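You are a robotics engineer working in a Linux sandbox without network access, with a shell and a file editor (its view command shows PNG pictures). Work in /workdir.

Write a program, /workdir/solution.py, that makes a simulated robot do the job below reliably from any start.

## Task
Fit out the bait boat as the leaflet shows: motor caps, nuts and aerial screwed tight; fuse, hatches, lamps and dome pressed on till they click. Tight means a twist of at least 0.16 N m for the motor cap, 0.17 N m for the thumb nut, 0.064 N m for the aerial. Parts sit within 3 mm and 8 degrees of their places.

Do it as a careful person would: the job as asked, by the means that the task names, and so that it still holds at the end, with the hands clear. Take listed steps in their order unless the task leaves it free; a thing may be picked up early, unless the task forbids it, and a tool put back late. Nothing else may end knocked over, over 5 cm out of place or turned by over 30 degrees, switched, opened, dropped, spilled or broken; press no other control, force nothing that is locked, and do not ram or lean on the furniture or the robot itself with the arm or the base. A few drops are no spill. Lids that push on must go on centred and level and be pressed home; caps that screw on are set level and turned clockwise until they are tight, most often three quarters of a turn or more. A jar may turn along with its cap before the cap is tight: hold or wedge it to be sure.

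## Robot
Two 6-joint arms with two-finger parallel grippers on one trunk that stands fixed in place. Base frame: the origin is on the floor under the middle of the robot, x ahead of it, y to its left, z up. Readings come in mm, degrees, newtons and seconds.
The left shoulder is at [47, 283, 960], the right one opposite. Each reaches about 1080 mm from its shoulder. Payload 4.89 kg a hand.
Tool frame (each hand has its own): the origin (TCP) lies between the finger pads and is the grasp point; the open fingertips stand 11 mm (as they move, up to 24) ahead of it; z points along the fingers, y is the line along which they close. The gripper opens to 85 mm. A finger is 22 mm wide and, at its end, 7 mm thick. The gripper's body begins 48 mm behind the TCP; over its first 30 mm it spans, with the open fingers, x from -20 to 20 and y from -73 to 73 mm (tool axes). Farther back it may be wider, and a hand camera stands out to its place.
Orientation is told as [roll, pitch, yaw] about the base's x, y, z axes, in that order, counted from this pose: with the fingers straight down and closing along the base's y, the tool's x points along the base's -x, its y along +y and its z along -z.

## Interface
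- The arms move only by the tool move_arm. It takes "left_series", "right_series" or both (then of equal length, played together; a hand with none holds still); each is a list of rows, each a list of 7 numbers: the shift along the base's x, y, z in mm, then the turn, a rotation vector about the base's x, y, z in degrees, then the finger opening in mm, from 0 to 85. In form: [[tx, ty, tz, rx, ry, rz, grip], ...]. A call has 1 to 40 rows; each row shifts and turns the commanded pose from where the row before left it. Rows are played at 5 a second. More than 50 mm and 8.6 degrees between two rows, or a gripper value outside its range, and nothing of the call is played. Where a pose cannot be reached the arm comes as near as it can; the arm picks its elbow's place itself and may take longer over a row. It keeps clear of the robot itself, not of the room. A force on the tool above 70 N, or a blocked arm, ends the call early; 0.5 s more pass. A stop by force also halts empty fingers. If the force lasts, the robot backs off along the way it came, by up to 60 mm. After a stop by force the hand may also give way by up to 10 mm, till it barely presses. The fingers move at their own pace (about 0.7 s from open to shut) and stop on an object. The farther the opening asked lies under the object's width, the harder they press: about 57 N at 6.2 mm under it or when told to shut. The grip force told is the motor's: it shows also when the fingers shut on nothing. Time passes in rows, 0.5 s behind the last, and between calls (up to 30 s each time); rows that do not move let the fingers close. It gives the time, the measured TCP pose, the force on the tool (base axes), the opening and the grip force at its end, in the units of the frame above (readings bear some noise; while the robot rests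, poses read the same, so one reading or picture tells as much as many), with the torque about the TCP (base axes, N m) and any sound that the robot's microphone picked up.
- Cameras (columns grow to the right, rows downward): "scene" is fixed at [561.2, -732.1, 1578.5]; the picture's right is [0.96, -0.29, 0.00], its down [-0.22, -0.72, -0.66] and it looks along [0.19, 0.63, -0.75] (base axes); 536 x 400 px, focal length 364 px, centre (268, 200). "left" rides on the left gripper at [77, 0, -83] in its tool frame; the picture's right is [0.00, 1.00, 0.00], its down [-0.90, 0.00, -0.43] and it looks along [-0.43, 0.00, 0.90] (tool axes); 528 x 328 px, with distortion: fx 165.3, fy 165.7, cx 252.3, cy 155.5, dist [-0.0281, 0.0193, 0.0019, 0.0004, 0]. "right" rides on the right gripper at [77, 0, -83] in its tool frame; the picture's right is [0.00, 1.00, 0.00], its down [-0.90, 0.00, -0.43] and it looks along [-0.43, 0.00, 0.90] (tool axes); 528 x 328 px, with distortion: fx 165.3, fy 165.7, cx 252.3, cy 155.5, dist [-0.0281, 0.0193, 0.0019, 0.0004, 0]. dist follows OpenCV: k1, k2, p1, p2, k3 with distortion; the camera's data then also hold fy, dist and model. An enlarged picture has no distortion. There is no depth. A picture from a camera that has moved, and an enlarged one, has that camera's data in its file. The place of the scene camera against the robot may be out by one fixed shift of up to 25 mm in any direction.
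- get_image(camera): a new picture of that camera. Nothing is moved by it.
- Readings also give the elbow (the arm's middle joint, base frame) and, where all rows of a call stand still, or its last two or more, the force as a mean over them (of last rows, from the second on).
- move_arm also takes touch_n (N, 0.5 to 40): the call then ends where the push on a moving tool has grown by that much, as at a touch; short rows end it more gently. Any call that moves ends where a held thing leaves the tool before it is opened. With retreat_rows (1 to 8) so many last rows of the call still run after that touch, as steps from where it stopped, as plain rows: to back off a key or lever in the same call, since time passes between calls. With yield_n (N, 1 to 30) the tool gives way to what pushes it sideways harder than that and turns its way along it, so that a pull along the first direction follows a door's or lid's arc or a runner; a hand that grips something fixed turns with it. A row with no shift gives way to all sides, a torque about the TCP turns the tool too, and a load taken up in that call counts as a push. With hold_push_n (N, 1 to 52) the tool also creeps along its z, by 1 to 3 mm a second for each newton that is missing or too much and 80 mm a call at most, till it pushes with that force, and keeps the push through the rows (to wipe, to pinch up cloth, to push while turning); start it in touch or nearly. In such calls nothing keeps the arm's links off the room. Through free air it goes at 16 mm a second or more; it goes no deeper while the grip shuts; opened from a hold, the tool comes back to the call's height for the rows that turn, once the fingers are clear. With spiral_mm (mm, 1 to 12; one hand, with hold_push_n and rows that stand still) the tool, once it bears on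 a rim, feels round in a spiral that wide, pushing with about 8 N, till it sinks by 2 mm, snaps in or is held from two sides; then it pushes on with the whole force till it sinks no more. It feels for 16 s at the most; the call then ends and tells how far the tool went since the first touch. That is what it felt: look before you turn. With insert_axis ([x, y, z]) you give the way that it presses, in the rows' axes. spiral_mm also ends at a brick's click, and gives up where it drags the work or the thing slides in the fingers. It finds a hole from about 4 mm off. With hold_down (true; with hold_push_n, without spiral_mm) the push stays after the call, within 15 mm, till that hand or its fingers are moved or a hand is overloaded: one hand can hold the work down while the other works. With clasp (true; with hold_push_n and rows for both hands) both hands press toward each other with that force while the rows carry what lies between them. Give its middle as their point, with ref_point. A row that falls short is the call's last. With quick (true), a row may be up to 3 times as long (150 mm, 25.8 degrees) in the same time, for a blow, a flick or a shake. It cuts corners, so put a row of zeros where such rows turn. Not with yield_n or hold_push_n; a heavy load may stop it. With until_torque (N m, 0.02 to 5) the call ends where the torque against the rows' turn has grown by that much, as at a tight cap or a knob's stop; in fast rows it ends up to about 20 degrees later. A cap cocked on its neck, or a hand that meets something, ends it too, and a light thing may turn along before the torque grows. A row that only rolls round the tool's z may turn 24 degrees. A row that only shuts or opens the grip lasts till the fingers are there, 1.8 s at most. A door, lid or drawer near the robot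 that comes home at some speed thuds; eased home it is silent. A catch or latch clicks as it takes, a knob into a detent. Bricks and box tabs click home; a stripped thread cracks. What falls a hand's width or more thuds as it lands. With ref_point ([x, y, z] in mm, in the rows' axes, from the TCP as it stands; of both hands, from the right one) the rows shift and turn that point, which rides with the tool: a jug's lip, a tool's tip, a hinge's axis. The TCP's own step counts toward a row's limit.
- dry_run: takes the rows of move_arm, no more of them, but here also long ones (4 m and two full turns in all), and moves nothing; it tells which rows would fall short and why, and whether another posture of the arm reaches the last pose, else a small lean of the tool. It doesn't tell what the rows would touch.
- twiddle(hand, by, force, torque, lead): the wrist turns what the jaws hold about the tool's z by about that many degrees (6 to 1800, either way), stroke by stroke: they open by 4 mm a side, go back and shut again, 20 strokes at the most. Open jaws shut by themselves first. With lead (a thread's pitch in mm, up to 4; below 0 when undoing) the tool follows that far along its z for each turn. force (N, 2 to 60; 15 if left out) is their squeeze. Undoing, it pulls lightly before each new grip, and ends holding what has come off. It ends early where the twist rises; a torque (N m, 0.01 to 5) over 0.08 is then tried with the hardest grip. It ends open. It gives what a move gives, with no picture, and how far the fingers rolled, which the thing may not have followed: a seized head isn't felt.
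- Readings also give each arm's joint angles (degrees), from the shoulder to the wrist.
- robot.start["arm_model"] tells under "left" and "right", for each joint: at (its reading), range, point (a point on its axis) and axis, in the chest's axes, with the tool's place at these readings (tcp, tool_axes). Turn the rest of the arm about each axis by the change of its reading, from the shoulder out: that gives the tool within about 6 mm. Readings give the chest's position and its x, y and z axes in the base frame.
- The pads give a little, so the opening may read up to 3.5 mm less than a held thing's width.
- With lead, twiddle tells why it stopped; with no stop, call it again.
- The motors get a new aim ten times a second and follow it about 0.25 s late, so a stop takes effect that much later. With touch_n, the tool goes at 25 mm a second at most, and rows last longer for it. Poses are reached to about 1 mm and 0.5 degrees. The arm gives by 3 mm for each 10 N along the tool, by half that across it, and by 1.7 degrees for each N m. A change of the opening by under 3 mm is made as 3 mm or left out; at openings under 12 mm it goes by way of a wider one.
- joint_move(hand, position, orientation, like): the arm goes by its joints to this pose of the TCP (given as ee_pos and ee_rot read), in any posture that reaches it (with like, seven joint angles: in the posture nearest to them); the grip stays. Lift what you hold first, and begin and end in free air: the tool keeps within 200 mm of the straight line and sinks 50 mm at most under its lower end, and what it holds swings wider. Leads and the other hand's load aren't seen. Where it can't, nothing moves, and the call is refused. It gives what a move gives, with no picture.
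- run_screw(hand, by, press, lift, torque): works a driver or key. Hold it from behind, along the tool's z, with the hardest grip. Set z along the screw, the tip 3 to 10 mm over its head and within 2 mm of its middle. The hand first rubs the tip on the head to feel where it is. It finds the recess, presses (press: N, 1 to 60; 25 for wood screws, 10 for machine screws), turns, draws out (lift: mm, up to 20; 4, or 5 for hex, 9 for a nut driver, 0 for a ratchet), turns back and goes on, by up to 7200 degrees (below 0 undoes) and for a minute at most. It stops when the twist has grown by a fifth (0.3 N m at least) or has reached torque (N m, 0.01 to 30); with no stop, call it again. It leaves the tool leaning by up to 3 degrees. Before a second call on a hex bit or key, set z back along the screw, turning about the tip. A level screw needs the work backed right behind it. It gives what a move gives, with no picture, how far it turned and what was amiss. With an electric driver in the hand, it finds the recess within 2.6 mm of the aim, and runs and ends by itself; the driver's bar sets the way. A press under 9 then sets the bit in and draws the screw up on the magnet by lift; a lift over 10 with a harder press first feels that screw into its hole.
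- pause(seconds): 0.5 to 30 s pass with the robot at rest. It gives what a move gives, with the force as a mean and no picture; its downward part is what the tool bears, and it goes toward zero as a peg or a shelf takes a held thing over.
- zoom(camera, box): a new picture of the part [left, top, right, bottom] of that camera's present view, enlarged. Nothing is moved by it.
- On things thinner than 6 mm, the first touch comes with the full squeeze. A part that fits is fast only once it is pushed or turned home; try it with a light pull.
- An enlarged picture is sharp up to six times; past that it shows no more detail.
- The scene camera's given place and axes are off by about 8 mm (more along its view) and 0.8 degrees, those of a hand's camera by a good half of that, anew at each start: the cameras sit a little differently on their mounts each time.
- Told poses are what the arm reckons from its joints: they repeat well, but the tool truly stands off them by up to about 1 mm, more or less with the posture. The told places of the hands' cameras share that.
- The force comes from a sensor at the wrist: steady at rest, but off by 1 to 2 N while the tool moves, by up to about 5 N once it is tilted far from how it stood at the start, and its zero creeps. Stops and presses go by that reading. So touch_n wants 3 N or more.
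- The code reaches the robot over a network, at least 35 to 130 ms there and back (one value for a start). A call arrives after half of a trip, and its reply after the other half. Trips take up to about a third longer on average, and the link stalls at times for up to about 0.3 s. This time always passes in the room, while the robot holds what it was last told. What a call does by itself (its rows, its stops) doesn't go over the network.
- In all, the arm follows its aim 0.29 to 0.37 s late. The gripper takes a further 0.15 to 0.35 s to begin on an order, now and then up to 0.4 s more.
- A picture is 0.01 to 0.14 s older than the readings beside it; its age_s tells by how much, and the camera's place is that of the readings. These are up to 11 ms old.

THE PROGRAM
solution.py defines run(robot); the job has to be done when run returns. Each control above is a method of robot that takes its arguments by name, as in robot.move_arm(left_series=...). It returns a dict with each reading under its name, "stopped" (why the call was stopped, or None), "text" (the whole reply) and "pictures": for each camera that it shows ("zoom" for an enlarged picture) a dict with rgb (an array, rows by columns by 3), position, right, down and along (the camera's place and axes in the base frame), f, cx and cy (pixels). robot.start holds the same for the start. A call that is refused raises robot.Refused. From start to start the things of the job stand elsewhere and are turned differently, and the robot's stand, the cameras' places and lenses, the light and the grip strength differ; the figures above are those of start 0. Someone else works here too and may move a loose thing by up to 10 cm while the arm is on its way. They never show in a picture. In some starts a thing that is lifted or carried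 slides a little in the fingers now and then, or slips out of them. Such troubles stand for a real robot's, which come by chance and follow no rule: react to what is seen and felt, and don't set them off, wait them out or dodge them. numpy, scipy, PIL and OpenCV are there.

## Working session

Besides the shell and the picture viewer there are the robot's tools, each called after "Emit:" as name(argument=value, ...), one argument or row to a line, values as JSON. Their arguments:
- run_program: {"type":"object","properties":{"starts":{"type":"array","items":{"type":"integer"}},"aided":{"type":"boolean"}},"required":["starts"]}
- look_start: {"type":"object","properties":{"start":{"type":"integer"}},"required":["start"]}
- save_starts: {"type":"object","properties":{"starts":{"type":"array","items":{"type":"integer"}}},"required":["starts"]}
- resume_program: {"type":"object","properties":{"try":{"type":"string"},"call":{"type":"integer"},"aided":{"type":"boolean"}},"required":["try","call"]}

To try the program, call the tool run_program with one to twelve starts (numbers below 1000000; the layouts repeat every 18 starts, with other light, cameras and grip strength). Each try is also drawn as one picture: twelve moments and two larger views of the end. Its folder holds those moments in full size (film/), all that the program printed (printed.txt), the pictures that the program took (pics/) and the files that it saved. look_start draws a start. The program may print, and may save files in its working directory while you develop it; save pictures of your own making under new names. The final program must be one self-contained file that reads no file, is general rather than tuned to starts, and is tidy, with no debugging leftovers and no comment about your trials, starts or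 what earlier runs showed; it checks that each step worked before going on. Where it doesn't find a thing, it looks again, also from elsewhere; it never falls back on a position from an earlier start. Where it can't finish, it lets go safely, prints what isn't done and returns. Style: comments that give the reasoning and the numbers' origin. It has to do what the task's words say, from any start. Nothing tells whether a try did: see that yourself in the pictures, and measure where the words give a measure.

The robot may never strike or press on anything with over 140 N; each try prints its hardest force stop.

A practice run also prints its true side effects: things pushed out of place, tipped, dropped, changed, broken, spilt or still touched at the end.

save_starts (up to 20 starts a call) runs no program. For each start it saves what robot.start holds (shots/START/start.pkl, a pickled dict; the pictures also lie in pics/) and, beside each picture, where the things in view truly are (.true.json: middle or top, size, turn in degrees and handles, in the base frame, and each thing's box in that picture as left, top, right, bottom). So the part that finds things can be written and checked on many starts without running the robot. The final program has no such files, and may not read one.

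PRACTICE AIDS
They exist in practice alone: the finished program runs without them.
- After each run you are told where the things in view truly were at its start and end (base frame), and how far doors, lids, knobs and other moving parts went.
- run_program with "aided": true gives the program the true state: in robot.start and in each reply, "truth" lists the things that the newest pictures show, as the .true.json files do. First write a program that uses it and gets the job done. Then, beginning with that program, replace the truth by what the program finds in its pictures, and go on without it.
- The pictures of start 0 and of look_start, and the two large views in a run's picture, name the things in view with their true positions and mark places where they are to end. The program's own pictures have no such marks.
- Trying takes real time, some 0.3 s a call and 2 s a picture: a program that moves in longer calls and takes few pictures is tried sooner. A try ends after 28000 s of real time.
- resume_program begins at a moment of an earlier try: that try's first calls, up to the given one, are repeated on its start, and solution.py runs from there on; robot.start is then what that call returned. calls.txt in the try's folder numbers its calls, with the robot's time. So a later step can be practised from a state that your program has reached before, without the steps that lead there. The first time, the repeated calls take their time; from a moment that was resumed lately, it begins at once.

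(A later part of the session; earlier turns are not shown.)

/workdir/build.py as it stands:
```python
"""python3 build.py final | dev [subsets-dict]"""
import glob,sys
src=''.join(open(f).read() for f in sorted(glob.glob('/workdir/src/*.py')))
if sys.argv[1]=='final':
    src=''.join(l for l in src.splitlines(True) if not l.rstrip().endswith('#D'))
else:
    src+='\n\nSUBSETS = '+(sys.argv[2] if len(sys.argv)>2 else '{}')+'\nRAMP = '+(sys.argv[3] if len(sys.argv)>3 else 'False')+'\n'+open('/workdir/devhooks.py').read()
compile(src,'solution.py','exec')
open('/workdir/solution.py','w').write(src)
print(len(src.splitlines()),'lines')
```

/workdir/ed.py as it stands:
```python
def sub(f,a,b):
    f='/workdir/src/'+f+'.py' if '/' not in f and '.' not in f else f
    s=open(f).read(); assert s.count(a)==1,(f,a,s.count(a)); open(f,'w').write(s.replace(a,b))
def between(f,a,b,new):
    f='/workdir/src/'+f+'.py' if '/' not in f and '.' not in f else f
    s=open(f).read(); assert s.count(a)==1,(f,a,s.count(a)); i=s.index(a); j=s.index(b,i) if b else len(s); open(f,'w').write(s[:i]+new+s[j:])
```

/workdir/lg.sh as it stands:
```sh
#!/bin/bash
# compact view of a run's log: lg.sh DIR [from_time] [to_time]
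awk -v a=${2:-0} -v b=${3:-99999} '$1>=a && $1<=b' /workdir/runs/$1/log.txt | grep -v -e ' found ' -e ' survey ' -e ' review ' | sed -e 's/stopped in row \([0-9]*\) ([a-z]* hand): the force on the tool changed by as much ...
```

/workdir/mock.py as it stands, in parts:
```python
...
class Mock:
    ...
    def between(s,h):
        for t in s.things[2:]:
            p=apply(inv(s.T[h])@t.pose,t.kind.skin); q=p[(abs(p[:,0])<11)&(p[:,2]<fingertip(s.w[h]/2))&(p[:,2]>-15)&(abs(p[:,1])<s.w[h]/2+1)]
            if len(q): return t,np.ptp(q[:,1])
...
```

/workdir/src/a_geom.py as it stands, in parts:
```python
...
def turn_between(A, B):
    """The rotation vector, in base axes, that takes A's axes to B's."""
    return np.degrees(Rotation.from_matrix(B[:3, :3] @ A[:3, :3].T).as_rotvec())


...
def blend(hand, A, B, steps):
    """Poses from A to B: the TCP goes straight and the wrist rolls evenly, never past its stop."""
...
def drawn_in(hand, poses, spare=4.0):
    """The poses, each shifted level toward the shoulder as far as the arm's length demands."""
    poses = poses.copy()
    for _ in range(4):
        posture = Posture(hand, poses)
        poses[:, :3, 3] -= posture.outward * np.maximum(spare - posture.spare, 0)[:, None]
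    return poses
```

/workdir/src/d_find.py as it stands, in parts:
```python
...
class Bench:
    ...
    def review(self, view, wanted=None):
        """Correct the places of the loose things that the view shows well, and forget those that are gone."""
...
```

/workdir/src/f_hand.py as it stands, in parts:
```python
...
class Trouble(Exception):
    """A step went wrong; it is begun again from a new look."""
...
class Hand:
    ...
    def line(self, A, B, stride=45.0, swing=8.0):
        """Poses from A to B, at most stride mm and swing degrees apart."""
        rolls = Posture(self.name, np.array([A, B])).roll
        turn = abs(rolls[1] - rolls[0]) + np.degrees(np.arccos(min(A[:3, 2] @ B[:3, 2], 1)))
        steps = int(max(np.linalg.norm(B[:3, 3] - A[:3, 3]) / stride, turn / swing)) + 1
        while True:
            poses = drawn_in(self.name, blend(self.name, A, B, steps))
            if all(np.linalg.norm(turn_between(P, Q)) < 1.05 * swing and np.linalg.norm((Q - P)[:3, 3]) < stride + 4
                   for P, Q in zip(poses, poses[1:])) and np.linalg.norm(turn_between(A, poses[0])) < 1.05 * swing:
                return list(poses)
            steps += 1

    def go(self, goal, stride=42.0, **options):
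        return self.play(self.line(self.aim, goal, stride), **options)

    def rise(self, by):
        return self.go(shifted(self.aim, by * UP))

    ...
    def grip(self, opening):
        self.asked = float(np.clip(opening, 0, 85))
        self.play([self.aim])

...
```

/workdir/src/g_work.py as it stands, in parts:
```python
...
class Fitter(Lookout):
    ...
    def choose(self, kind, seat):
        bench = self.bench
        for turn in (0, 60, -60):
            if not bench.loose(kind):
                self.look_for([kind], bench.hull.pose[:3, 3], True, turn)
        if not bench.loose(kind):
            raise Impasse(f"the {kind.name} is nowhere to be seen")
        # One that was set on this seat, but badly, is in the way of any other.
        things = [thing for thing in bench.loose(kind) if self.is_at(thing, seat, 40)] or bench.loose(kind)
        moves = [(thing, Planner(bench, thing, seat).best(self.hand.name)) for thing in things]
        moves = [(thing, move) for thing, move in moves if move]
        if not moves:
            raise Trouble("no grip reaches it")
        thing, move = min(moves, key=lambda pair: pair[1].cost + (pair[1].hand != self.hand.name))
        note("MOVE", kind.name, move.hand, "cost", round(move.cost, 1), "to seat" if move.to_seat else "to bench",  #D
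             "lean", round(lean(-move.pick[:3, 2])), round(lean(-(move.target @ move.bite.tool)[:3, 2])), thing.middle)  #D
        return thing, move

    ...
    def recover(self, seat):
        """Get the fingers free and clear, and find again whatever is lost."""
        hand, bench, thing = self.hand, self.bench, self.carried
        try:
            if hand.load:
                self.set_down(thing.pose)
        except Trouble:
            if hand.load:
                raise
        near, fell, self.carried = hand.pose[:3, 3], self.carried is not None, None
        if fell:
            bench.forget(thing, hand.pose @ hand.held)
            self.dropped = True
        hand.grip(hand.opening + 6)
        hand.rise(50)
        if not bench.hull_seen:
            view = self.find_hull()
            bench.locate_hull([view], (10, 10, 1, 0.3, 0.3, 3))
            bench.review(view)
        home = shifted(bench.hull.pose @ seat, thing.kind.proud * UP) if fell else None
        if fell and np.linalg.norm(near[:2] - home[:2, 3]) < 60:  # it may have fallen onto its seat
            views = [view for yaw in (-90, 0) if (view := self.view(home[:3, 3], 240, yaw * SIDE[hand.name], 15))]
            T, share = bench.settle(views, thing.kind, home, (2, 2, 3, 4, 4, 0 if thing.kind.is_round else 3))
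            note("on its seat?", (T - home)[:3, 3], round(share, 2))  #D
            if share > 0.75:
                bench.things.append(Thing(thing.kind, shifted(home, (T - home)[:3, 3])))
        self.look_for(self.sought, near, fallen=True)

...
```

```bash
cd /workdir; python3 - <<'E'
from ed import *
between('f_hand',"        while True:\n            poses = drawn_in","    def go(",'''        for more in range(60):
            poses = list(drawn_in(self.name, blend(self.name, A, B, steps + more)))
            if all(np.linalg.norm(turn_between(P, Q)) < 1.05 * swing and np.linalg.norm((Q - P)[:3, 3]) < stride + 4.5
                   for P, Q in zip([A] + poses, poses)):
                break
        return poses

''')
sub('g_work','''        hand.grip(hand.opening + 6)
        hand.rise(50)
''','''        hand.grip(hand.opening + 6)
        if near[2] < bench.level + 260:
            hand.rise(50)
''')
sub('g_work','''        if not moves:
            raise Trouble("no grip reaches it")''','''        if not moves:
            view = self.view(things[0].middle, 260, 75 * len(bench.shunned), 8)
            if view:
                bench.review(view, things[0])
            raise Trouble("no grip reaches it")''')
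E
grep -n "handle" mockrun/log.txt | head -8 | cut -c1-200; python3 build.py dev;  (time python3 mock.py 5 slip=3 move=6) 2>&1 | tail -22 | uniq -c; grep -E "TROUBLE|its seat\?" mockrun/log.txt
```

```text
37:  63.1 looking for ['handle', 'block'] at [ 544.71 -186.28  741.44]
43:  69.2 found handle [(np.float64(0.28), 0.79)]
68:  90.2 review handle [0.1  0.42] 0.77 0.55 False
84: 111.8 survey [('hull', [715.0, -45.0, 807.0]), ('leaflet', [1111.0, -89.0, 872.0]), ('battery hatch', [756.0, -430.0, 754.0]), ('battery hatch', [766.0, 304.0, 754.0]), ('hopper', [533.0, -181.0, 
317: 537.8 TROUBLE handle no grip reaches it
318: 539.4 TROUBLE handle no grip reaches it
319: 541.0 TROUBLE handle no grip reaches it
320: 542.6 TROUBLE handle no grip reaches it
1989 lines
      1 moved handle
      1 motor cap: the motor cap slipped out of the fingers
     12 handle: no grip reaches it
      1 Stopped: the handle could not be fitted.  Not fitted: handle, thumb nut, thumb nut, white lamp, green lamp, red lamp, aerial, dome.
      1 sim 612 real 102 pictures 83
      1 
      1 real	1m42.746s
      1 user	1m56.403s
      1 sys	0m3.703s
 174.5 TROUBLE motor cap the motor cap slipped out of the fingers
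 541.5 TROUBLE handle no grip reaches it
 546.4 TROUBLE handle no grip reaches it
 551.3 TROUBLE handle no grip reaches it
 561.4 TROUBLE handle no grip reaches it
 566.3 TROUBLE handle no grip reaches it
 571.2 TROUBLE handle no grip reaches it
 576.1 TROUBLE handle no grip reaches it
 581.0 TROUBLE handle no grip reaches it
 591.1 TROUBLE handle no grip reaches it
 596.0 TROUBLE handle no grip reaches it
 600.9 TROUBLE handle no grip reaches it
 605.8 TROUBLE handle no grip reaches it
```

```bash
cd /workdir; rm -rf src_soak; cp -r src src_soak; (nohup python3 t34.py 1,25 > soak1.txt 2>&1 &); python3 build.py dev
```

```text
1989 lines
```

Emit:
run_program(
  starts=[14,15,16,17],
  aided=true,
)

```text
start 14: the program ran to its end; ended at 1424 s after 605 calls; force stops 0; side effects: none; picture: runs/016_start14/film.png
truly, at the start (base frame, mm): drive motor middle [875.0, 168.0, 767.0], turned -73.0 degrees; battery pack middle [717.0, 422.0, 766.0], turned -35.0 degrees; drive motor middle [884.0, 231.0, 767.0], turned -112.0 degrees; battery pack middle [690.0, 282.0, 766.0], turned -106.0 degrees; receiver middle [557.0, -176.0, 756.0], turned 132.0 degrees; bait hopper middle [492.0, -269.0, 768.0], turned -96.0 degrees; carry handle middle [522.0, 5.0, 777.0], turned 84.0 degrees; motor cap middle [599.0, 255.0, 754.0], turned -55.0 degrees; battery hatch middle [792.0, 219.0, 752.0], turned -79.0 degrees; thumb nut middle [570.0, -291.0, 745.0], turned 127.0 degrees; motor cap middle [585.0, 343.0, 754.0], turned 137.0 degrees; battery hatch middle [597.0, -571.0, 752.0], turned 80.0 degrees; thumb nut middle [480.0, -350.0, 745.0], turned -105.0 degrees; fuse middle [775.0, -551.0, 744.0], turned -77.0 degrees; bow hatch middle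 [785.0, -408.0, 753.0], turned -153.0 degrees; red lamp middle [514.0, -595.0, 751.0], turned 149.0 degrees
truly, at the end (base frame, mm): drive motor middle [651.0, 34.0, 829.0], turned 15.0 degrees; battery pack middle [787.0, -80.0, 826.0], turned 89.0 degrees; drive motor middle [783.0, 31.0, 829.0], turned -51.0 degrees; battery pack middle [641.0, -76.0, 826.0], turned 89.0 degrees; receiver middle [711.0, -229.0, 836.0], turned 89.0 degrees; bait hopper middle [715.0, -77.0, 826.0], turned -91.0 degrees; carry handle middle [714.0, -78.0, 881.0], turned 89.0 degrees; motor cap middle [650.0, 34.0, 847.0], turned -145.0 degrees; battery hatch middle [787.0, -79.0, 845.0], turned -91.0 degrees; thumb nut middle [716.0, 25.0, 857.0], turned -10.0 degrees; motor cap middle [782.0, 31.0, 847.0], turned 19.0 degrees; battery hatch middle [641.0, -76.0, 845.0], turned -91.0 degrees; thumb nut middle [711.0, -179.0, 857.0], turned 165.0 degrees; fuse middle [710.0, -261.0, 836.0], turned 89.0 degrees; bow hatch middle [710.0, -242.0, 845.0], turned 89.0 degrees; red lamp middle [785.0, -179.0, 847.0], turned -59.0 degrees

start 15: the program ran to its end; ended at 1541 s after 643 calls; force stops 0; side effects: none; picture: runs/016_start15/film.png
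truly, at the start (base frame, mm): drive motor middle [887.0, 274.0, 767.0], turned -169.0 degrees; battery pack middle [609.0, 363.0, 766.0], turned -99.0 degrees; drive motor middle [517.0, 318.0, 767.0], turned 17.0 degrees; battery pack middle [909.0, 360.0, 766.0], turned 40.0 degrees; receiver middle [902.0, -46.0, 756.0], turned 102.0 degrees; bait hopper middle [525.0, -47.0, 768.0], turned 178.0 degrees; carry handle middle [516.0, 159.0, 777.0], turned -94.0 degrees; motor cap middle [649.0, 500.0, 754.0], turned 163.0 degrees; battery hatch middle [738.0, 411.0, 752.0], turned -83.0 degrees; thumb nut middle [675.0, -258.0, 745.0], turned -107.0 degrees; motor cap middle [527.0, 383.0, 754.0], turned -81.0 degrees; battery hatch middle [822.0, -354.0, 752.0], turned 172.0 degrees; thumb nut middle [546.0, -172.0, 745.0], turned 59.0 degrees; fuse middle [572.0, -449.0, 744.0], turned -151.0 degrees; bow hatch middle [663.0, -426.0, 753.0], turned 92.0 degrees; red lamp middle [768.0, -250.0, 751.0], turned -107.0 degrees
truly, at the end (base frame, mm): drive motor middle [650.0, 135.0, 829.0], turned 44.0 degrees; battery pack middle [642.0, 26.0, 826.0], turned 90.0 degrees; drive motor middle [781.0, 134.0, 829.0], turned 179.0 degrees; battery pack middle [788.0, 25.0, 826.0], turned 90.0 degrees; bait hopper middle [715.0, 25.0, 826.0], turned 89.0 degrees; carry handle middle [715.0, 25.0, 881.0], turned -91.0 degrees; motor cap middle [781.0, 135.0, 847.0], turned 49.0 degrees; battery hatch middle [787.0, 25.0, 845.0], turned -90.0 degrees; thumb nut middle [715.0, 127.0, 857.0], turned -85.0 degrees; motor cap middle [649.0, 135.0, 847.0], turned -48.0 degrees; battery hatch middle [641.0, 25.0, 845.0], turned -90.0 degrees; thumb nut middle [714.0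, -77.0, 857.0], turned -26.0 degrees; fuse middle [714.0, -159.0, 836.0], turned 90.0 degrees; bow hatch middle [713.0, -140.0, 845.0], turned -90.0 degrees; red lamp middle [788.0, -75.0, 847.0], turned -104.0 degrees; green lamp middle [640.0, -75.0, 847.0], turned 119.0 degrees
thumb nut: the fingers didn't close on it as they should
thumb nut: it isn't where it was seen
dome: no grip reaches it
dome: no grip reaches it
dome: no grip reaches it
dome: no grip reaches it
dome: no grip reaches it
dome: no grip reaches it
dome: no grip reaches it
dome: no grip reaches it
dome: no grip reaches it
dome: no grip reaches it
dome: no grip reaches it
dome: no grip reaches it
Stopped: the dome could not be fitted.  Not fitted: dome.

start 16: the program ran to its end; ended at 1461 s after 615 calls; force stops 0; side effects: none; picture: runs/016_start16/film.png
truly, at the start (base frame, mm): drive motor middle [535.0, 22.0, 767.0], turned 66.0 degrees; battery pack middle [610.0, 493.0, 766.0], turned -137.0 degrees; drive motor middle [646.0, 272.0, 767.0], turned 114.0 degrees; battery pack middle [706.0, 511.0, 766.0], turned -92.0 degrees; receiver middle [592.0, -5.0, 756.0], turned -97.0 degrees; bait hopper middle [576.0, -106.0, 768.0], turned -18.0 degrees; carry handle middle [586.0, 144.0, 777.0], turned -91.0 degrees; motor cap middle [561.0, 405.0, 754.0], turned 65.0 degrees; battery hatch middle [1054.0, 250.0, 752.0], turned 167.0 degrees; thumb nut middle [886.0, -222.0, 745.0], turned 20.0 degrees; motor cap middle [852.0, 398.0, 754.0], turned 16.0 degrees; battery hatch middle [902.0, -373.0, 752.0], turned -52.0 degrees; thumb nut middle [590.0, -389.0, 745.0], turned -42.0 degrees; fuse middle [604.0, -235.0, 744.0], turned -117.0 degrees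; bow hatch middle [756.0, -476.0, 753.0], turned 126.0 degrees; red lamp middle [677.0, -494.0, 751.0], turned 131.0 degrees
truly, at the end (base frame, mm): drive motor middle [699.0, 137.0, 829.0], turned -53.0 degrees; battery pack middle [838.0, 27.0, 826.0], turned -90.0 degrees; drive motor middle [831.0, 137.0, 829.0], turned -65.0 degrees; battery pack middle [693.0, 26.0, 826.0], turned 90.0 degrees; receiver middle [765.0, -125.0, 836.0], turned 90.0 degrees; bait hopper middle [766.0, 27.0, 826.0], turned -90.0 degrees; carry handle middle [765.0, 26.0, 881.0], turned 90.0 degrees; motor cap middle [699.0, 137.0, 847.0], turned 99.0 degrees; battery hatch middle [692.0, 27.0, 845.0], turned -90.0 degrees; thumb nut middle [765.0, 129.0, 857.0], turned -157.0 degrees; motor cap middle [831.0, 137.0, 847.0], turned -101.0 degrees; battery hatch middle [838.0, 27.0, 845.0], turned 90.0 degrees; thumb nut middle [766.0, -75.0, 857.0], turned -132.0 degrees; fuse middle [766.0, -157.0, 836.0], turned 90.0 degrees; bow hatch middle [766.0, -138.0, 845.0], turned 90.0 degrees; red lamp middle [840.0, -73.0, 847.0], turned -104.0 degrees
battery: the fingers didn't close on it as they should
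battery: it isn't where it was seen

start 17: the program ran to its end; ended at 1579 s after 647 calls; force stops 0; side effects: none; picture: runs/016_start17/film.png
truly, at the start (base frame, mm): drive motor middle [673.0, 377.0, 767.0], turned -103.0 degrees; battery pack middle [869.0, 371.0, 766.0], turned 60.0 degrees; drive motor middle [919.0, 171.0, 767.0], turned -31.0 degrees; battery pack middle [612.0, 323.0, 766.0], turned -176.0 degrees; receiver middle [780.0, -487.0, 756.0], turned 52.0 degrees; bait hopper middle [602.0, -167.0, 768.0], turned -89.0 degrees; carry handle middle [613.0, 81.0, 777.0], turned -96.0 degrees; motor cap middle [663.0, 451.0, 754.0], turned -153.0 degrees; battery hatch middle [760.0, 278.0, 752.0], turned -10.0 degrees; thumb nut middle [585.0, -76.0, 745.0], turned -57.0 degrees; motor cap middle [571.0, 245.0, 754.0], turned -144.0 degrees; battery hatch middle [953.0, -378.0, 752.0], turned 64.0 degrees; thumb nut middle [556.0, -325.0, 745.0], turned -55.0 degrees; fuse middle [624.0, -480.0, 744.0], turned -44.0 degrees; bow hatch middle [795.0, -361.0, 753.0], turned -12.0 degrees; red lamp middle [869.0, -439.0, 751.0], turned -136.0 degrees
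truly, at the end (base frame, mm): drive motor middle [833.0, 83.0, 829.0], turned -43.0 degrees; battery pack middle [692.0, -23.0, 826.0], turned 89.0 degrees; drive motor middle [701.0, 87.0, 829.0], turned -168.0 degrees; battery pack middle [837.0, -27.0, 826.0], turned 89.0 degrees; receiver middle [761.0, -176.0, 836.0], turned 89.0 degrees; bait hopper middle [765.0, -24.0, 826.0], turned 89.0 degrees; carry handle middle [765.0, -24.0, 881.0], turned 89.0 degrees; motor cap middle [833.0, 84.0, 847.0], turned 86.0 degrees; battery hatch middle [837.0, -26.0, 845.0], turned 89.0 degrees; thumb nut middle [767.0, 77.0, 857.0], turned 80.0 degrees; motor cap middle [701.0, 87.0, 847.0], turned -96.0 degrees; battery hatch middle [691.0, -23.0, 845.0], turned 89.0 degrees; thumb nut middle [762.0, -127.0, 857.0], turned -139.0 degrees; fuse middle [761.0, -209.0, 836.0], turned 89.0 degrees; bow hatch middle [761.0, -190.0, 845.0], turned -92.0 degrees; red lamp middle [836.0, -126.0, 847.0], turned -122.0 degrees
hopper: the fingers have no room there
white lamp: it isn't where it was seen
red lamp: the fingers met something on their way down
red lamp: the fingers met something on their way down
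red lamp: the fingers met something on their way down
red lamp: the fingers met something on their way down
```

```bash
cd /workdir; ls -l --time-style=full-iso runs/016_start*/log.txt | cut -c30-; W=190 ./lg.sh 016_start15 1380 | head -50; wc -l soak1.txt; grep -o -E "[a-z ]+:[^ ]*(NONE|LOOP)[^a-z]*|[a-z]+:[^ ]* (SCREW|NOPRESS)[^ ]*" soak1.txt | sed -e 's/:.*NONE.*/ NONE/' -e 's/:.*LOOP.*/ LOOP/' -e 's/^ *//' | sort | uniq -c
```

```text
3 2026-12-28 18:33:02.559621727 +0000 runs/016_start14/log.txt
0 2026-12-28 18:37:16.024591570 +0000 runs/016_start15/log.txt
6 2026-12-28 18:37:17.183807687 +0000 runs/016_start16/log.txt
5 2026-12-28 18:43:52.725523050 +0000 runs/016_start17/log.txt
1392.2 TROUBLE dome no grip reaches it [v101]
1411.6 TROUBLE dome no grip reaches it [v102]
1426.0 TROUBLE dome no grip reaches it [v103]
1441.2 TROUBLE dome no grip reaches it [v104]
1456.0 TROUBLE dome no grip reaches it [v105]
1469.8 TROUBLE dome no grip reaches it [v106]
1489.0 TROUBLE dome no grip reaches it [v107]
1503.6 TROUBLE dome no grip reaches it [v108]
1518.7 TROUBLE dome no grip reaches it [v109]
1533.1 TROUBLE dome no grip reaches it [v110]
21 soak1.txt
      6 battery hatch NONE
      5 dome NONE
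      5 hopper NONE
      5 receiver NONE
      1 thumb nut NONE
```

```bash
cd /workdir; W=170 ./lg.sh 016_start17 1130 | grep -v " stroke " | head -100
```

```text
1163.5 twiddle [761.8 -127.1 878.7] [0.6 0.3 0.7] [-0.03 0.08 -0.04] ['fingers rolled: 16.0', 'strokes: 2', 'stopped: the twist at the wrist rose to the torque asked for'
1166.3 MOVE white lamp right cost 10.8 to seat lean 45 45 [583.92 -260.63 750.64] 
1169.7 TROUBLE white lamp it isn't where it was seen [v079]
1172.3 looking for ['white lamp'] at [584.6 -273.7 739.89] 
1176.9 MOVE white lamp right cost 11.0 to seat lean 45 45 [582.92 -261.56 750.64] [v080]
1182.6 seen [582.89 -261.67 750.64] [-3.03 -1.68 -0. ] 14.0 [v081]
1194.0 came down [-0.29 -0.69 0.57] 45.3 [0. 0.4 0.3] None 
1195.6 gripped 20.9 for 21.3 [-0.1 0.4 0.5] 
1201.0 load [0.1 -1.61 -0.39 -0.05 -0.11 -0.04] 0.97 [v082][v083]
1201.0 hull [764.93 -24.73 832.01] [0.09 1.04 0.12 -0.09 -0.18 0.06] 0.86 
1205.7 touched [0.57 0.3 0.8 ] [-0.04 -0.19 0.26] entry 9.7 [0.4 0.9 3.3] True 
1207.7 pushed 16 [754.5 150.6 859.3] [-3.5 1.6 15.3] None 
1209.7 eased [753.8 150.8 860.3] [1.9 0.5 2.9] 
1214.5 hull [764.77 -24.61 831.67] [-0.12 -0.16 -0.21 -0.08 -0.02 -0. ] 0.83 [v084]
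1214.5 on seat white lamp [-0.03 0.01 -0.54] [-0.63 -1.03 0. ] 0.98 
1226.1 touch down right [0.29 -0.16 -0.39] 8 [0.7 0.2 2.5] 
1228.1 heard: snap 
1228.1 pushed 20 [765.7 143.3 883.6] [-1.4 -2.2 20.4] None 
1230.1 eased [765.5 143. 884. ] [1.3 0.1 1.7] 
1231.1 MOVE green lamp right cost 10.6 to seat lean 45 45 [681.48 -329.13 750.64] 
1235.9 seen [681.68 -329.1 750.64] [0.17 -0.31 -0. ] -1.4 [v085]
1246.6 came down [-0.05 -0.07 0.07] 45.3 [-0.1 0.7 1.2] None 
1248.8 gripped 20.9 for 21.3 [0.2 0.7 1.3] 
1254.3 load [0.2 -0.98 0.04 -0.02 0.14 -0.01] 0.91 [v086][v087]
1254.3 hull [764.76 -24.69 831.8 ] [0.09 -0.01 -0.09 -0.07 -0.02 -0.01] 0.87 
1258.9 touched [0.52 -0.11 1.17] [-0.35 -0.43 -0.27] entry 9.7 [-0.5 -0.1 3.8] True 
1260.9 pushed 16 [684.5 -107.6 860.4] [-2.7 3. 15.9] None 
1262.9 eased [684.3 -107.4 861.1] [-0.2 0. 1.9] 
1267.6 hull [764.88 -24.67 831.75] [-0.03 0.12 -0.14 -0.03 -0.07 -0.07] 0.87 [v088]
1267.6 on seat green lamp [0.34 -0.53 -0.18] [-0.68 -0.1 0. ] 0.98 
1277.5 touch down right [-0. -0.11 -0.45] 0 [0.7 -0.2 2.7] 
1279.5 heard: snap 
1279.5 pushed 20 [688.9 -123.1 883.7] [-0.7 -0.3 18.7] None 
1281.5 eased [688.5 -123.2 884.1] [0.6 -0.1 2.2] 
1282.5 MOVE red lamp right cost 10.7 to seat lean 45 45 [868.22 -439.34 750.64] 
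1286.0 seen [868.85 -439. 750.64] [0.06 0.99 -0. ] 3.6 [v089]
1296.7 TROUBLE red lamp the fingers met something on their way down 
1299.3 MOVE red lamp right cost 11.0 to seat lean 45 45 [868.85 -439. 750.64] 
1305.8 seen [868.03 -438.62 750.64] [-0.94 0.5 -0. ] 0.7 [v090]
1314.4 TROUBLE red lamp the fingers met something on their way down 
1316.8 MOVE red lamp right cost 14.7 to seat lean 45 45 [868.03 -438.62 750.64] 
1323.7 seen [868.77 -439.34 750.64] [0.74 -0.72 -0. ] -0.0 [v091]
1334.5 TROUBLE red lamp the fingers met something on their way down 
1337.1 MOVE red lamp right cost 15.0 to seat lean 45 45 [868.77 -439.34 750.64] 
1343.6 seen [868.32 -438.44 750.64] [-0.5 0.96 -0. ] 0.3 [v092]
1352.2 TROUBLE red lamp the fingers met something on their way down 
1354.3 MOVE red lamp right cost 14.0 to bench lean 0 0 [868.32 -438.44 750.64] 
1364.0 seen [868.66 -439.05 750.64] [0.42 -0.68 -0. ] -0.4 [v093]
1373.5 came down [-0.1 -0.21 -0.51] 45.3 [1.3 0.3 0.9] None 
1375.1 gripped 22.0 for 21.3 [1.3 0.2 0.9] 
1378.6 load [-0.55 -0.81 0.08 0. -0.34 0. ] 0.82 [v094][v095]
1381.9 set down [0.23 0.28 -0.23] TOUCH 
1384.5 MOVE red lamp right cost 10.7 to seat lean 45 45 [914.88 -269.67 750.64] 
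1386.4 seen [916.84 -269.99 750.64] [1.78 -0.32 -0. ] 0.7 [v096]
1397.3 came down [0.38 -0.41 -0.33] 45.3 [0.9 0. 0.9] None 
1399.0 gripped 21.3 for 21.3 [1.2 0.1 1.8] 
1406.6 load [0.95 -0.5 0.94 -0.02 0.05 -0.02] 0.89 [v097][v098]
1406.6 hull [763.68 -24.47 831.78] [-0.18 -1.21 -0.11 -0.17 0.02 0.09] 0.89 
1411.3 heard: snap 
1411.3 touched [0.1 -0.16 -0.09] [0.23 -0.2 0. ] entry 9.7 [2.1 0.2 -1.2] True 
1413.2 eased [831.4 -143. 860. ] [0.8 0.4 3.4] 
1415.8 MOVE aerial right cost 5.1 to seat lean 15 15 [665.84 -520.69 816.39] 
1423.8 seen [667.64 -518.66 816.39] [1.81 2.03 -0. ] 0.0 [v099]
1431.2 came down [-0.13 -0.3 -0.06] 31.8 [1.8 0.3 1.1] None 
1432.7 gripped 8.4 for 7.8 [1.8 0.3 1.2] 
1438.6 load [-0.42 0. -0.12 -0.31 -0.21 0.08] 0.82 [v100][v101]
1438.6 hull [765. -25.14 832.14] [0.65 1.34 0.26 -0.19 -0.05 0.14] 0.95 
1443.4 touched [0.52 0.93 1.05] [0.15 -0.39 -0.2 ] entry 9.6 [2.2 1. 2.3] True 
1448.0 hull [764.42 -24.96 831.73] [-0.17 -0.58 -0.15 -0.04 -0.09 -0.11] 0.96 [v102]
1448.0 on seat aerial [0.16 -0.06 -0.6 ] [0.47 -0.13 0. ] 0.91 
1448.0 screw grip left 165 5.6 89.0 
1458.3 hull [765.34 -24.74 832.25] [-0.23 0.91 0.37 0.07 -0.02 0.2 ] 0.87 [v103]
1465.8 came down [0.32 -0.56 -0.35] 31.8 [-0.3 -0.5 0.5] None 
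1530.8 twiddle [841.7 142.2 907.8] [-0.1 -1.1 0.2] [0.12 0.02 0. ] ['hardest press of base, trunk or arm so far: 75 N', 'stops so far: 3', 'fingers rolled: 0.0', 'strokes
1533.7 MOVE dome left cost 2.2 to seat lean 0 0 [937.84 284.74 750.14] 
1539.8 seen [936.88 284.63 750.14] [-0.96 -0.11 0. ] 0.0 [v104]
1549.2 came down [0.12 -0.23 0.16] 61.6 [-0.7 -0.9 0. ] None 
1551.4 gripped 36.9 for 37.6 [-0.6 -1.2 1. ] 
1559.9 load [0.27 -0.22 -0.5 0.01 0.03 0. ] 0.89 [v105][v106]
1559.9 hull [764.72 -24.6 832.7 ] [-0.13 -0.62 0.82 0.02 0.07 -0.15] 0.89 
1564.5 touched [0.04 0.51 0.71] [0.08 0.15 0.25] entry 7.8 [-1. -0.7 1.6] True 
1566.5 pushed 18 [694. 142.4 858. ] [-7.4 1.8 18.1] None 
1568.5 heard: snap 
1568.5 pushed 34 [693.7 142.5 854.8] [-10.9 2.9 31.3] None 
1570.4 eased [693.7 142.5 854.8] [-3.7 0.7 1.2] 
```

View /workdir/runs/016_start14/film.png

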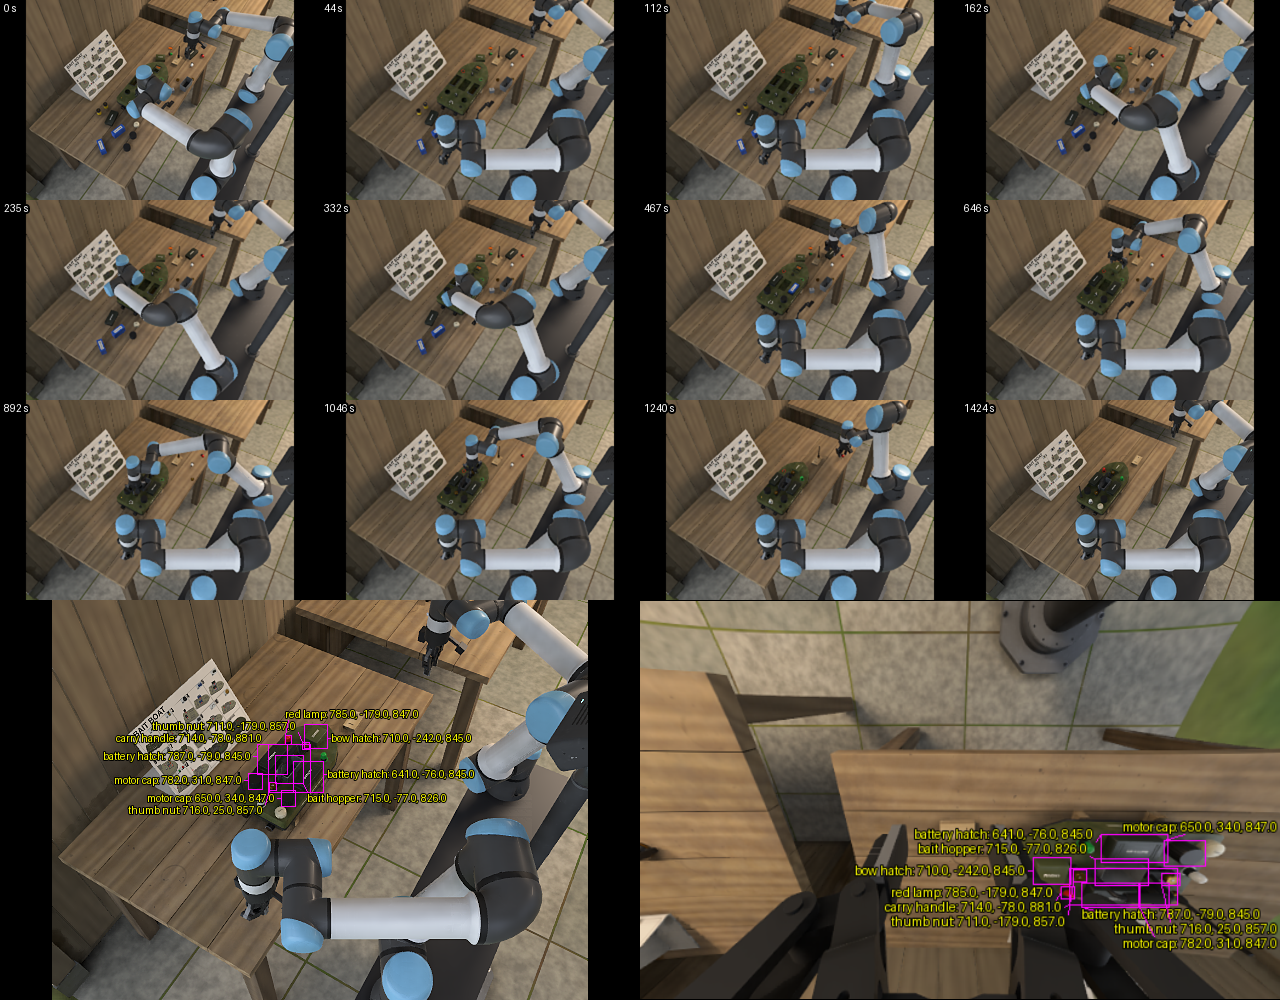

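```bash
cd /workdir; ls; wc -l src/*.py; cat soak1.txt | tail -60
```

```text
__pycache__
base0.py
build.py
cal1.pkl
cal10.pkl
cal2.pkl
cal3.pkl
col10.pkl
dev.py
devhooks.py
ed.py
ex.py
found10.pkl
kin.py
layouts.pkl
lg.sh
mklay.py
mock.py
mockrun
mont.py
pics
runs
shots
soak1.txt
solution.py
src
src_ctx4
src_ctx5
src_soak
start0
sv.py
t1.py
t10.py
t11.py
t12.py
t13.py
t14.py
t15.py
t16.py
t17.py
t18.py
t19.py
t2.py
t20.py
t21.py
t22.py
t23.py
t24.py
t25.py
t26.py
t3.py
t30.py
t31.py
t32.py
t33.py
t34.py
t4.py
t5.py
t6.py
t7.py
t8.py
t9.py
v
   145 src/a_geom.py
   238 src/b_fit.py
   222 src/c_things.py
   322 src/d_find.py
   300 src/e_plan.py
   190 src/f_hand.py
   542 src/g_work.py
  1959 total
3/1 dome:*NONE[907.  -3.]
8/2 receiver:*NONE[918. -24.]
11/2 battery hatch:*NONE[816. 100.]
12/2 battery hatch:*NONE[857.  34.]
10/4 receiver:*NONE[960.  12.]
10/5 receiver:*NONE[992.   3.]
12/5 battery hatch:*NONE[858.  -4.] hopper:*NONE[ 572. -116.]
3/6 dome:*NONE[926.  26.]
6/6 hopper:*NONE[ 527. -119.]
12/7 hopper:*NONE[ 566. -105.]
13/7 hopper:*NONE[ 533. -145.]
5/10 dome:*NONE[857.  -8.]
12/10 battery hatch:NONE[879. -28.]
5/11 dome:*NONE[860.   9.]
11/11 battery hatch:*NONE[827. -18.]
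8/12 thumb nut:NONE[647. -43.]
10/13 receiver:*NONE[965. -15.]
3/14 dome:*NONE[940. -15.]
11/16 battery hatch:*NONE[816.  -1.]
1/21 hopper:*NONE[ 586. -185.]
10/21 receiver:*NONE[982.  16.]
```

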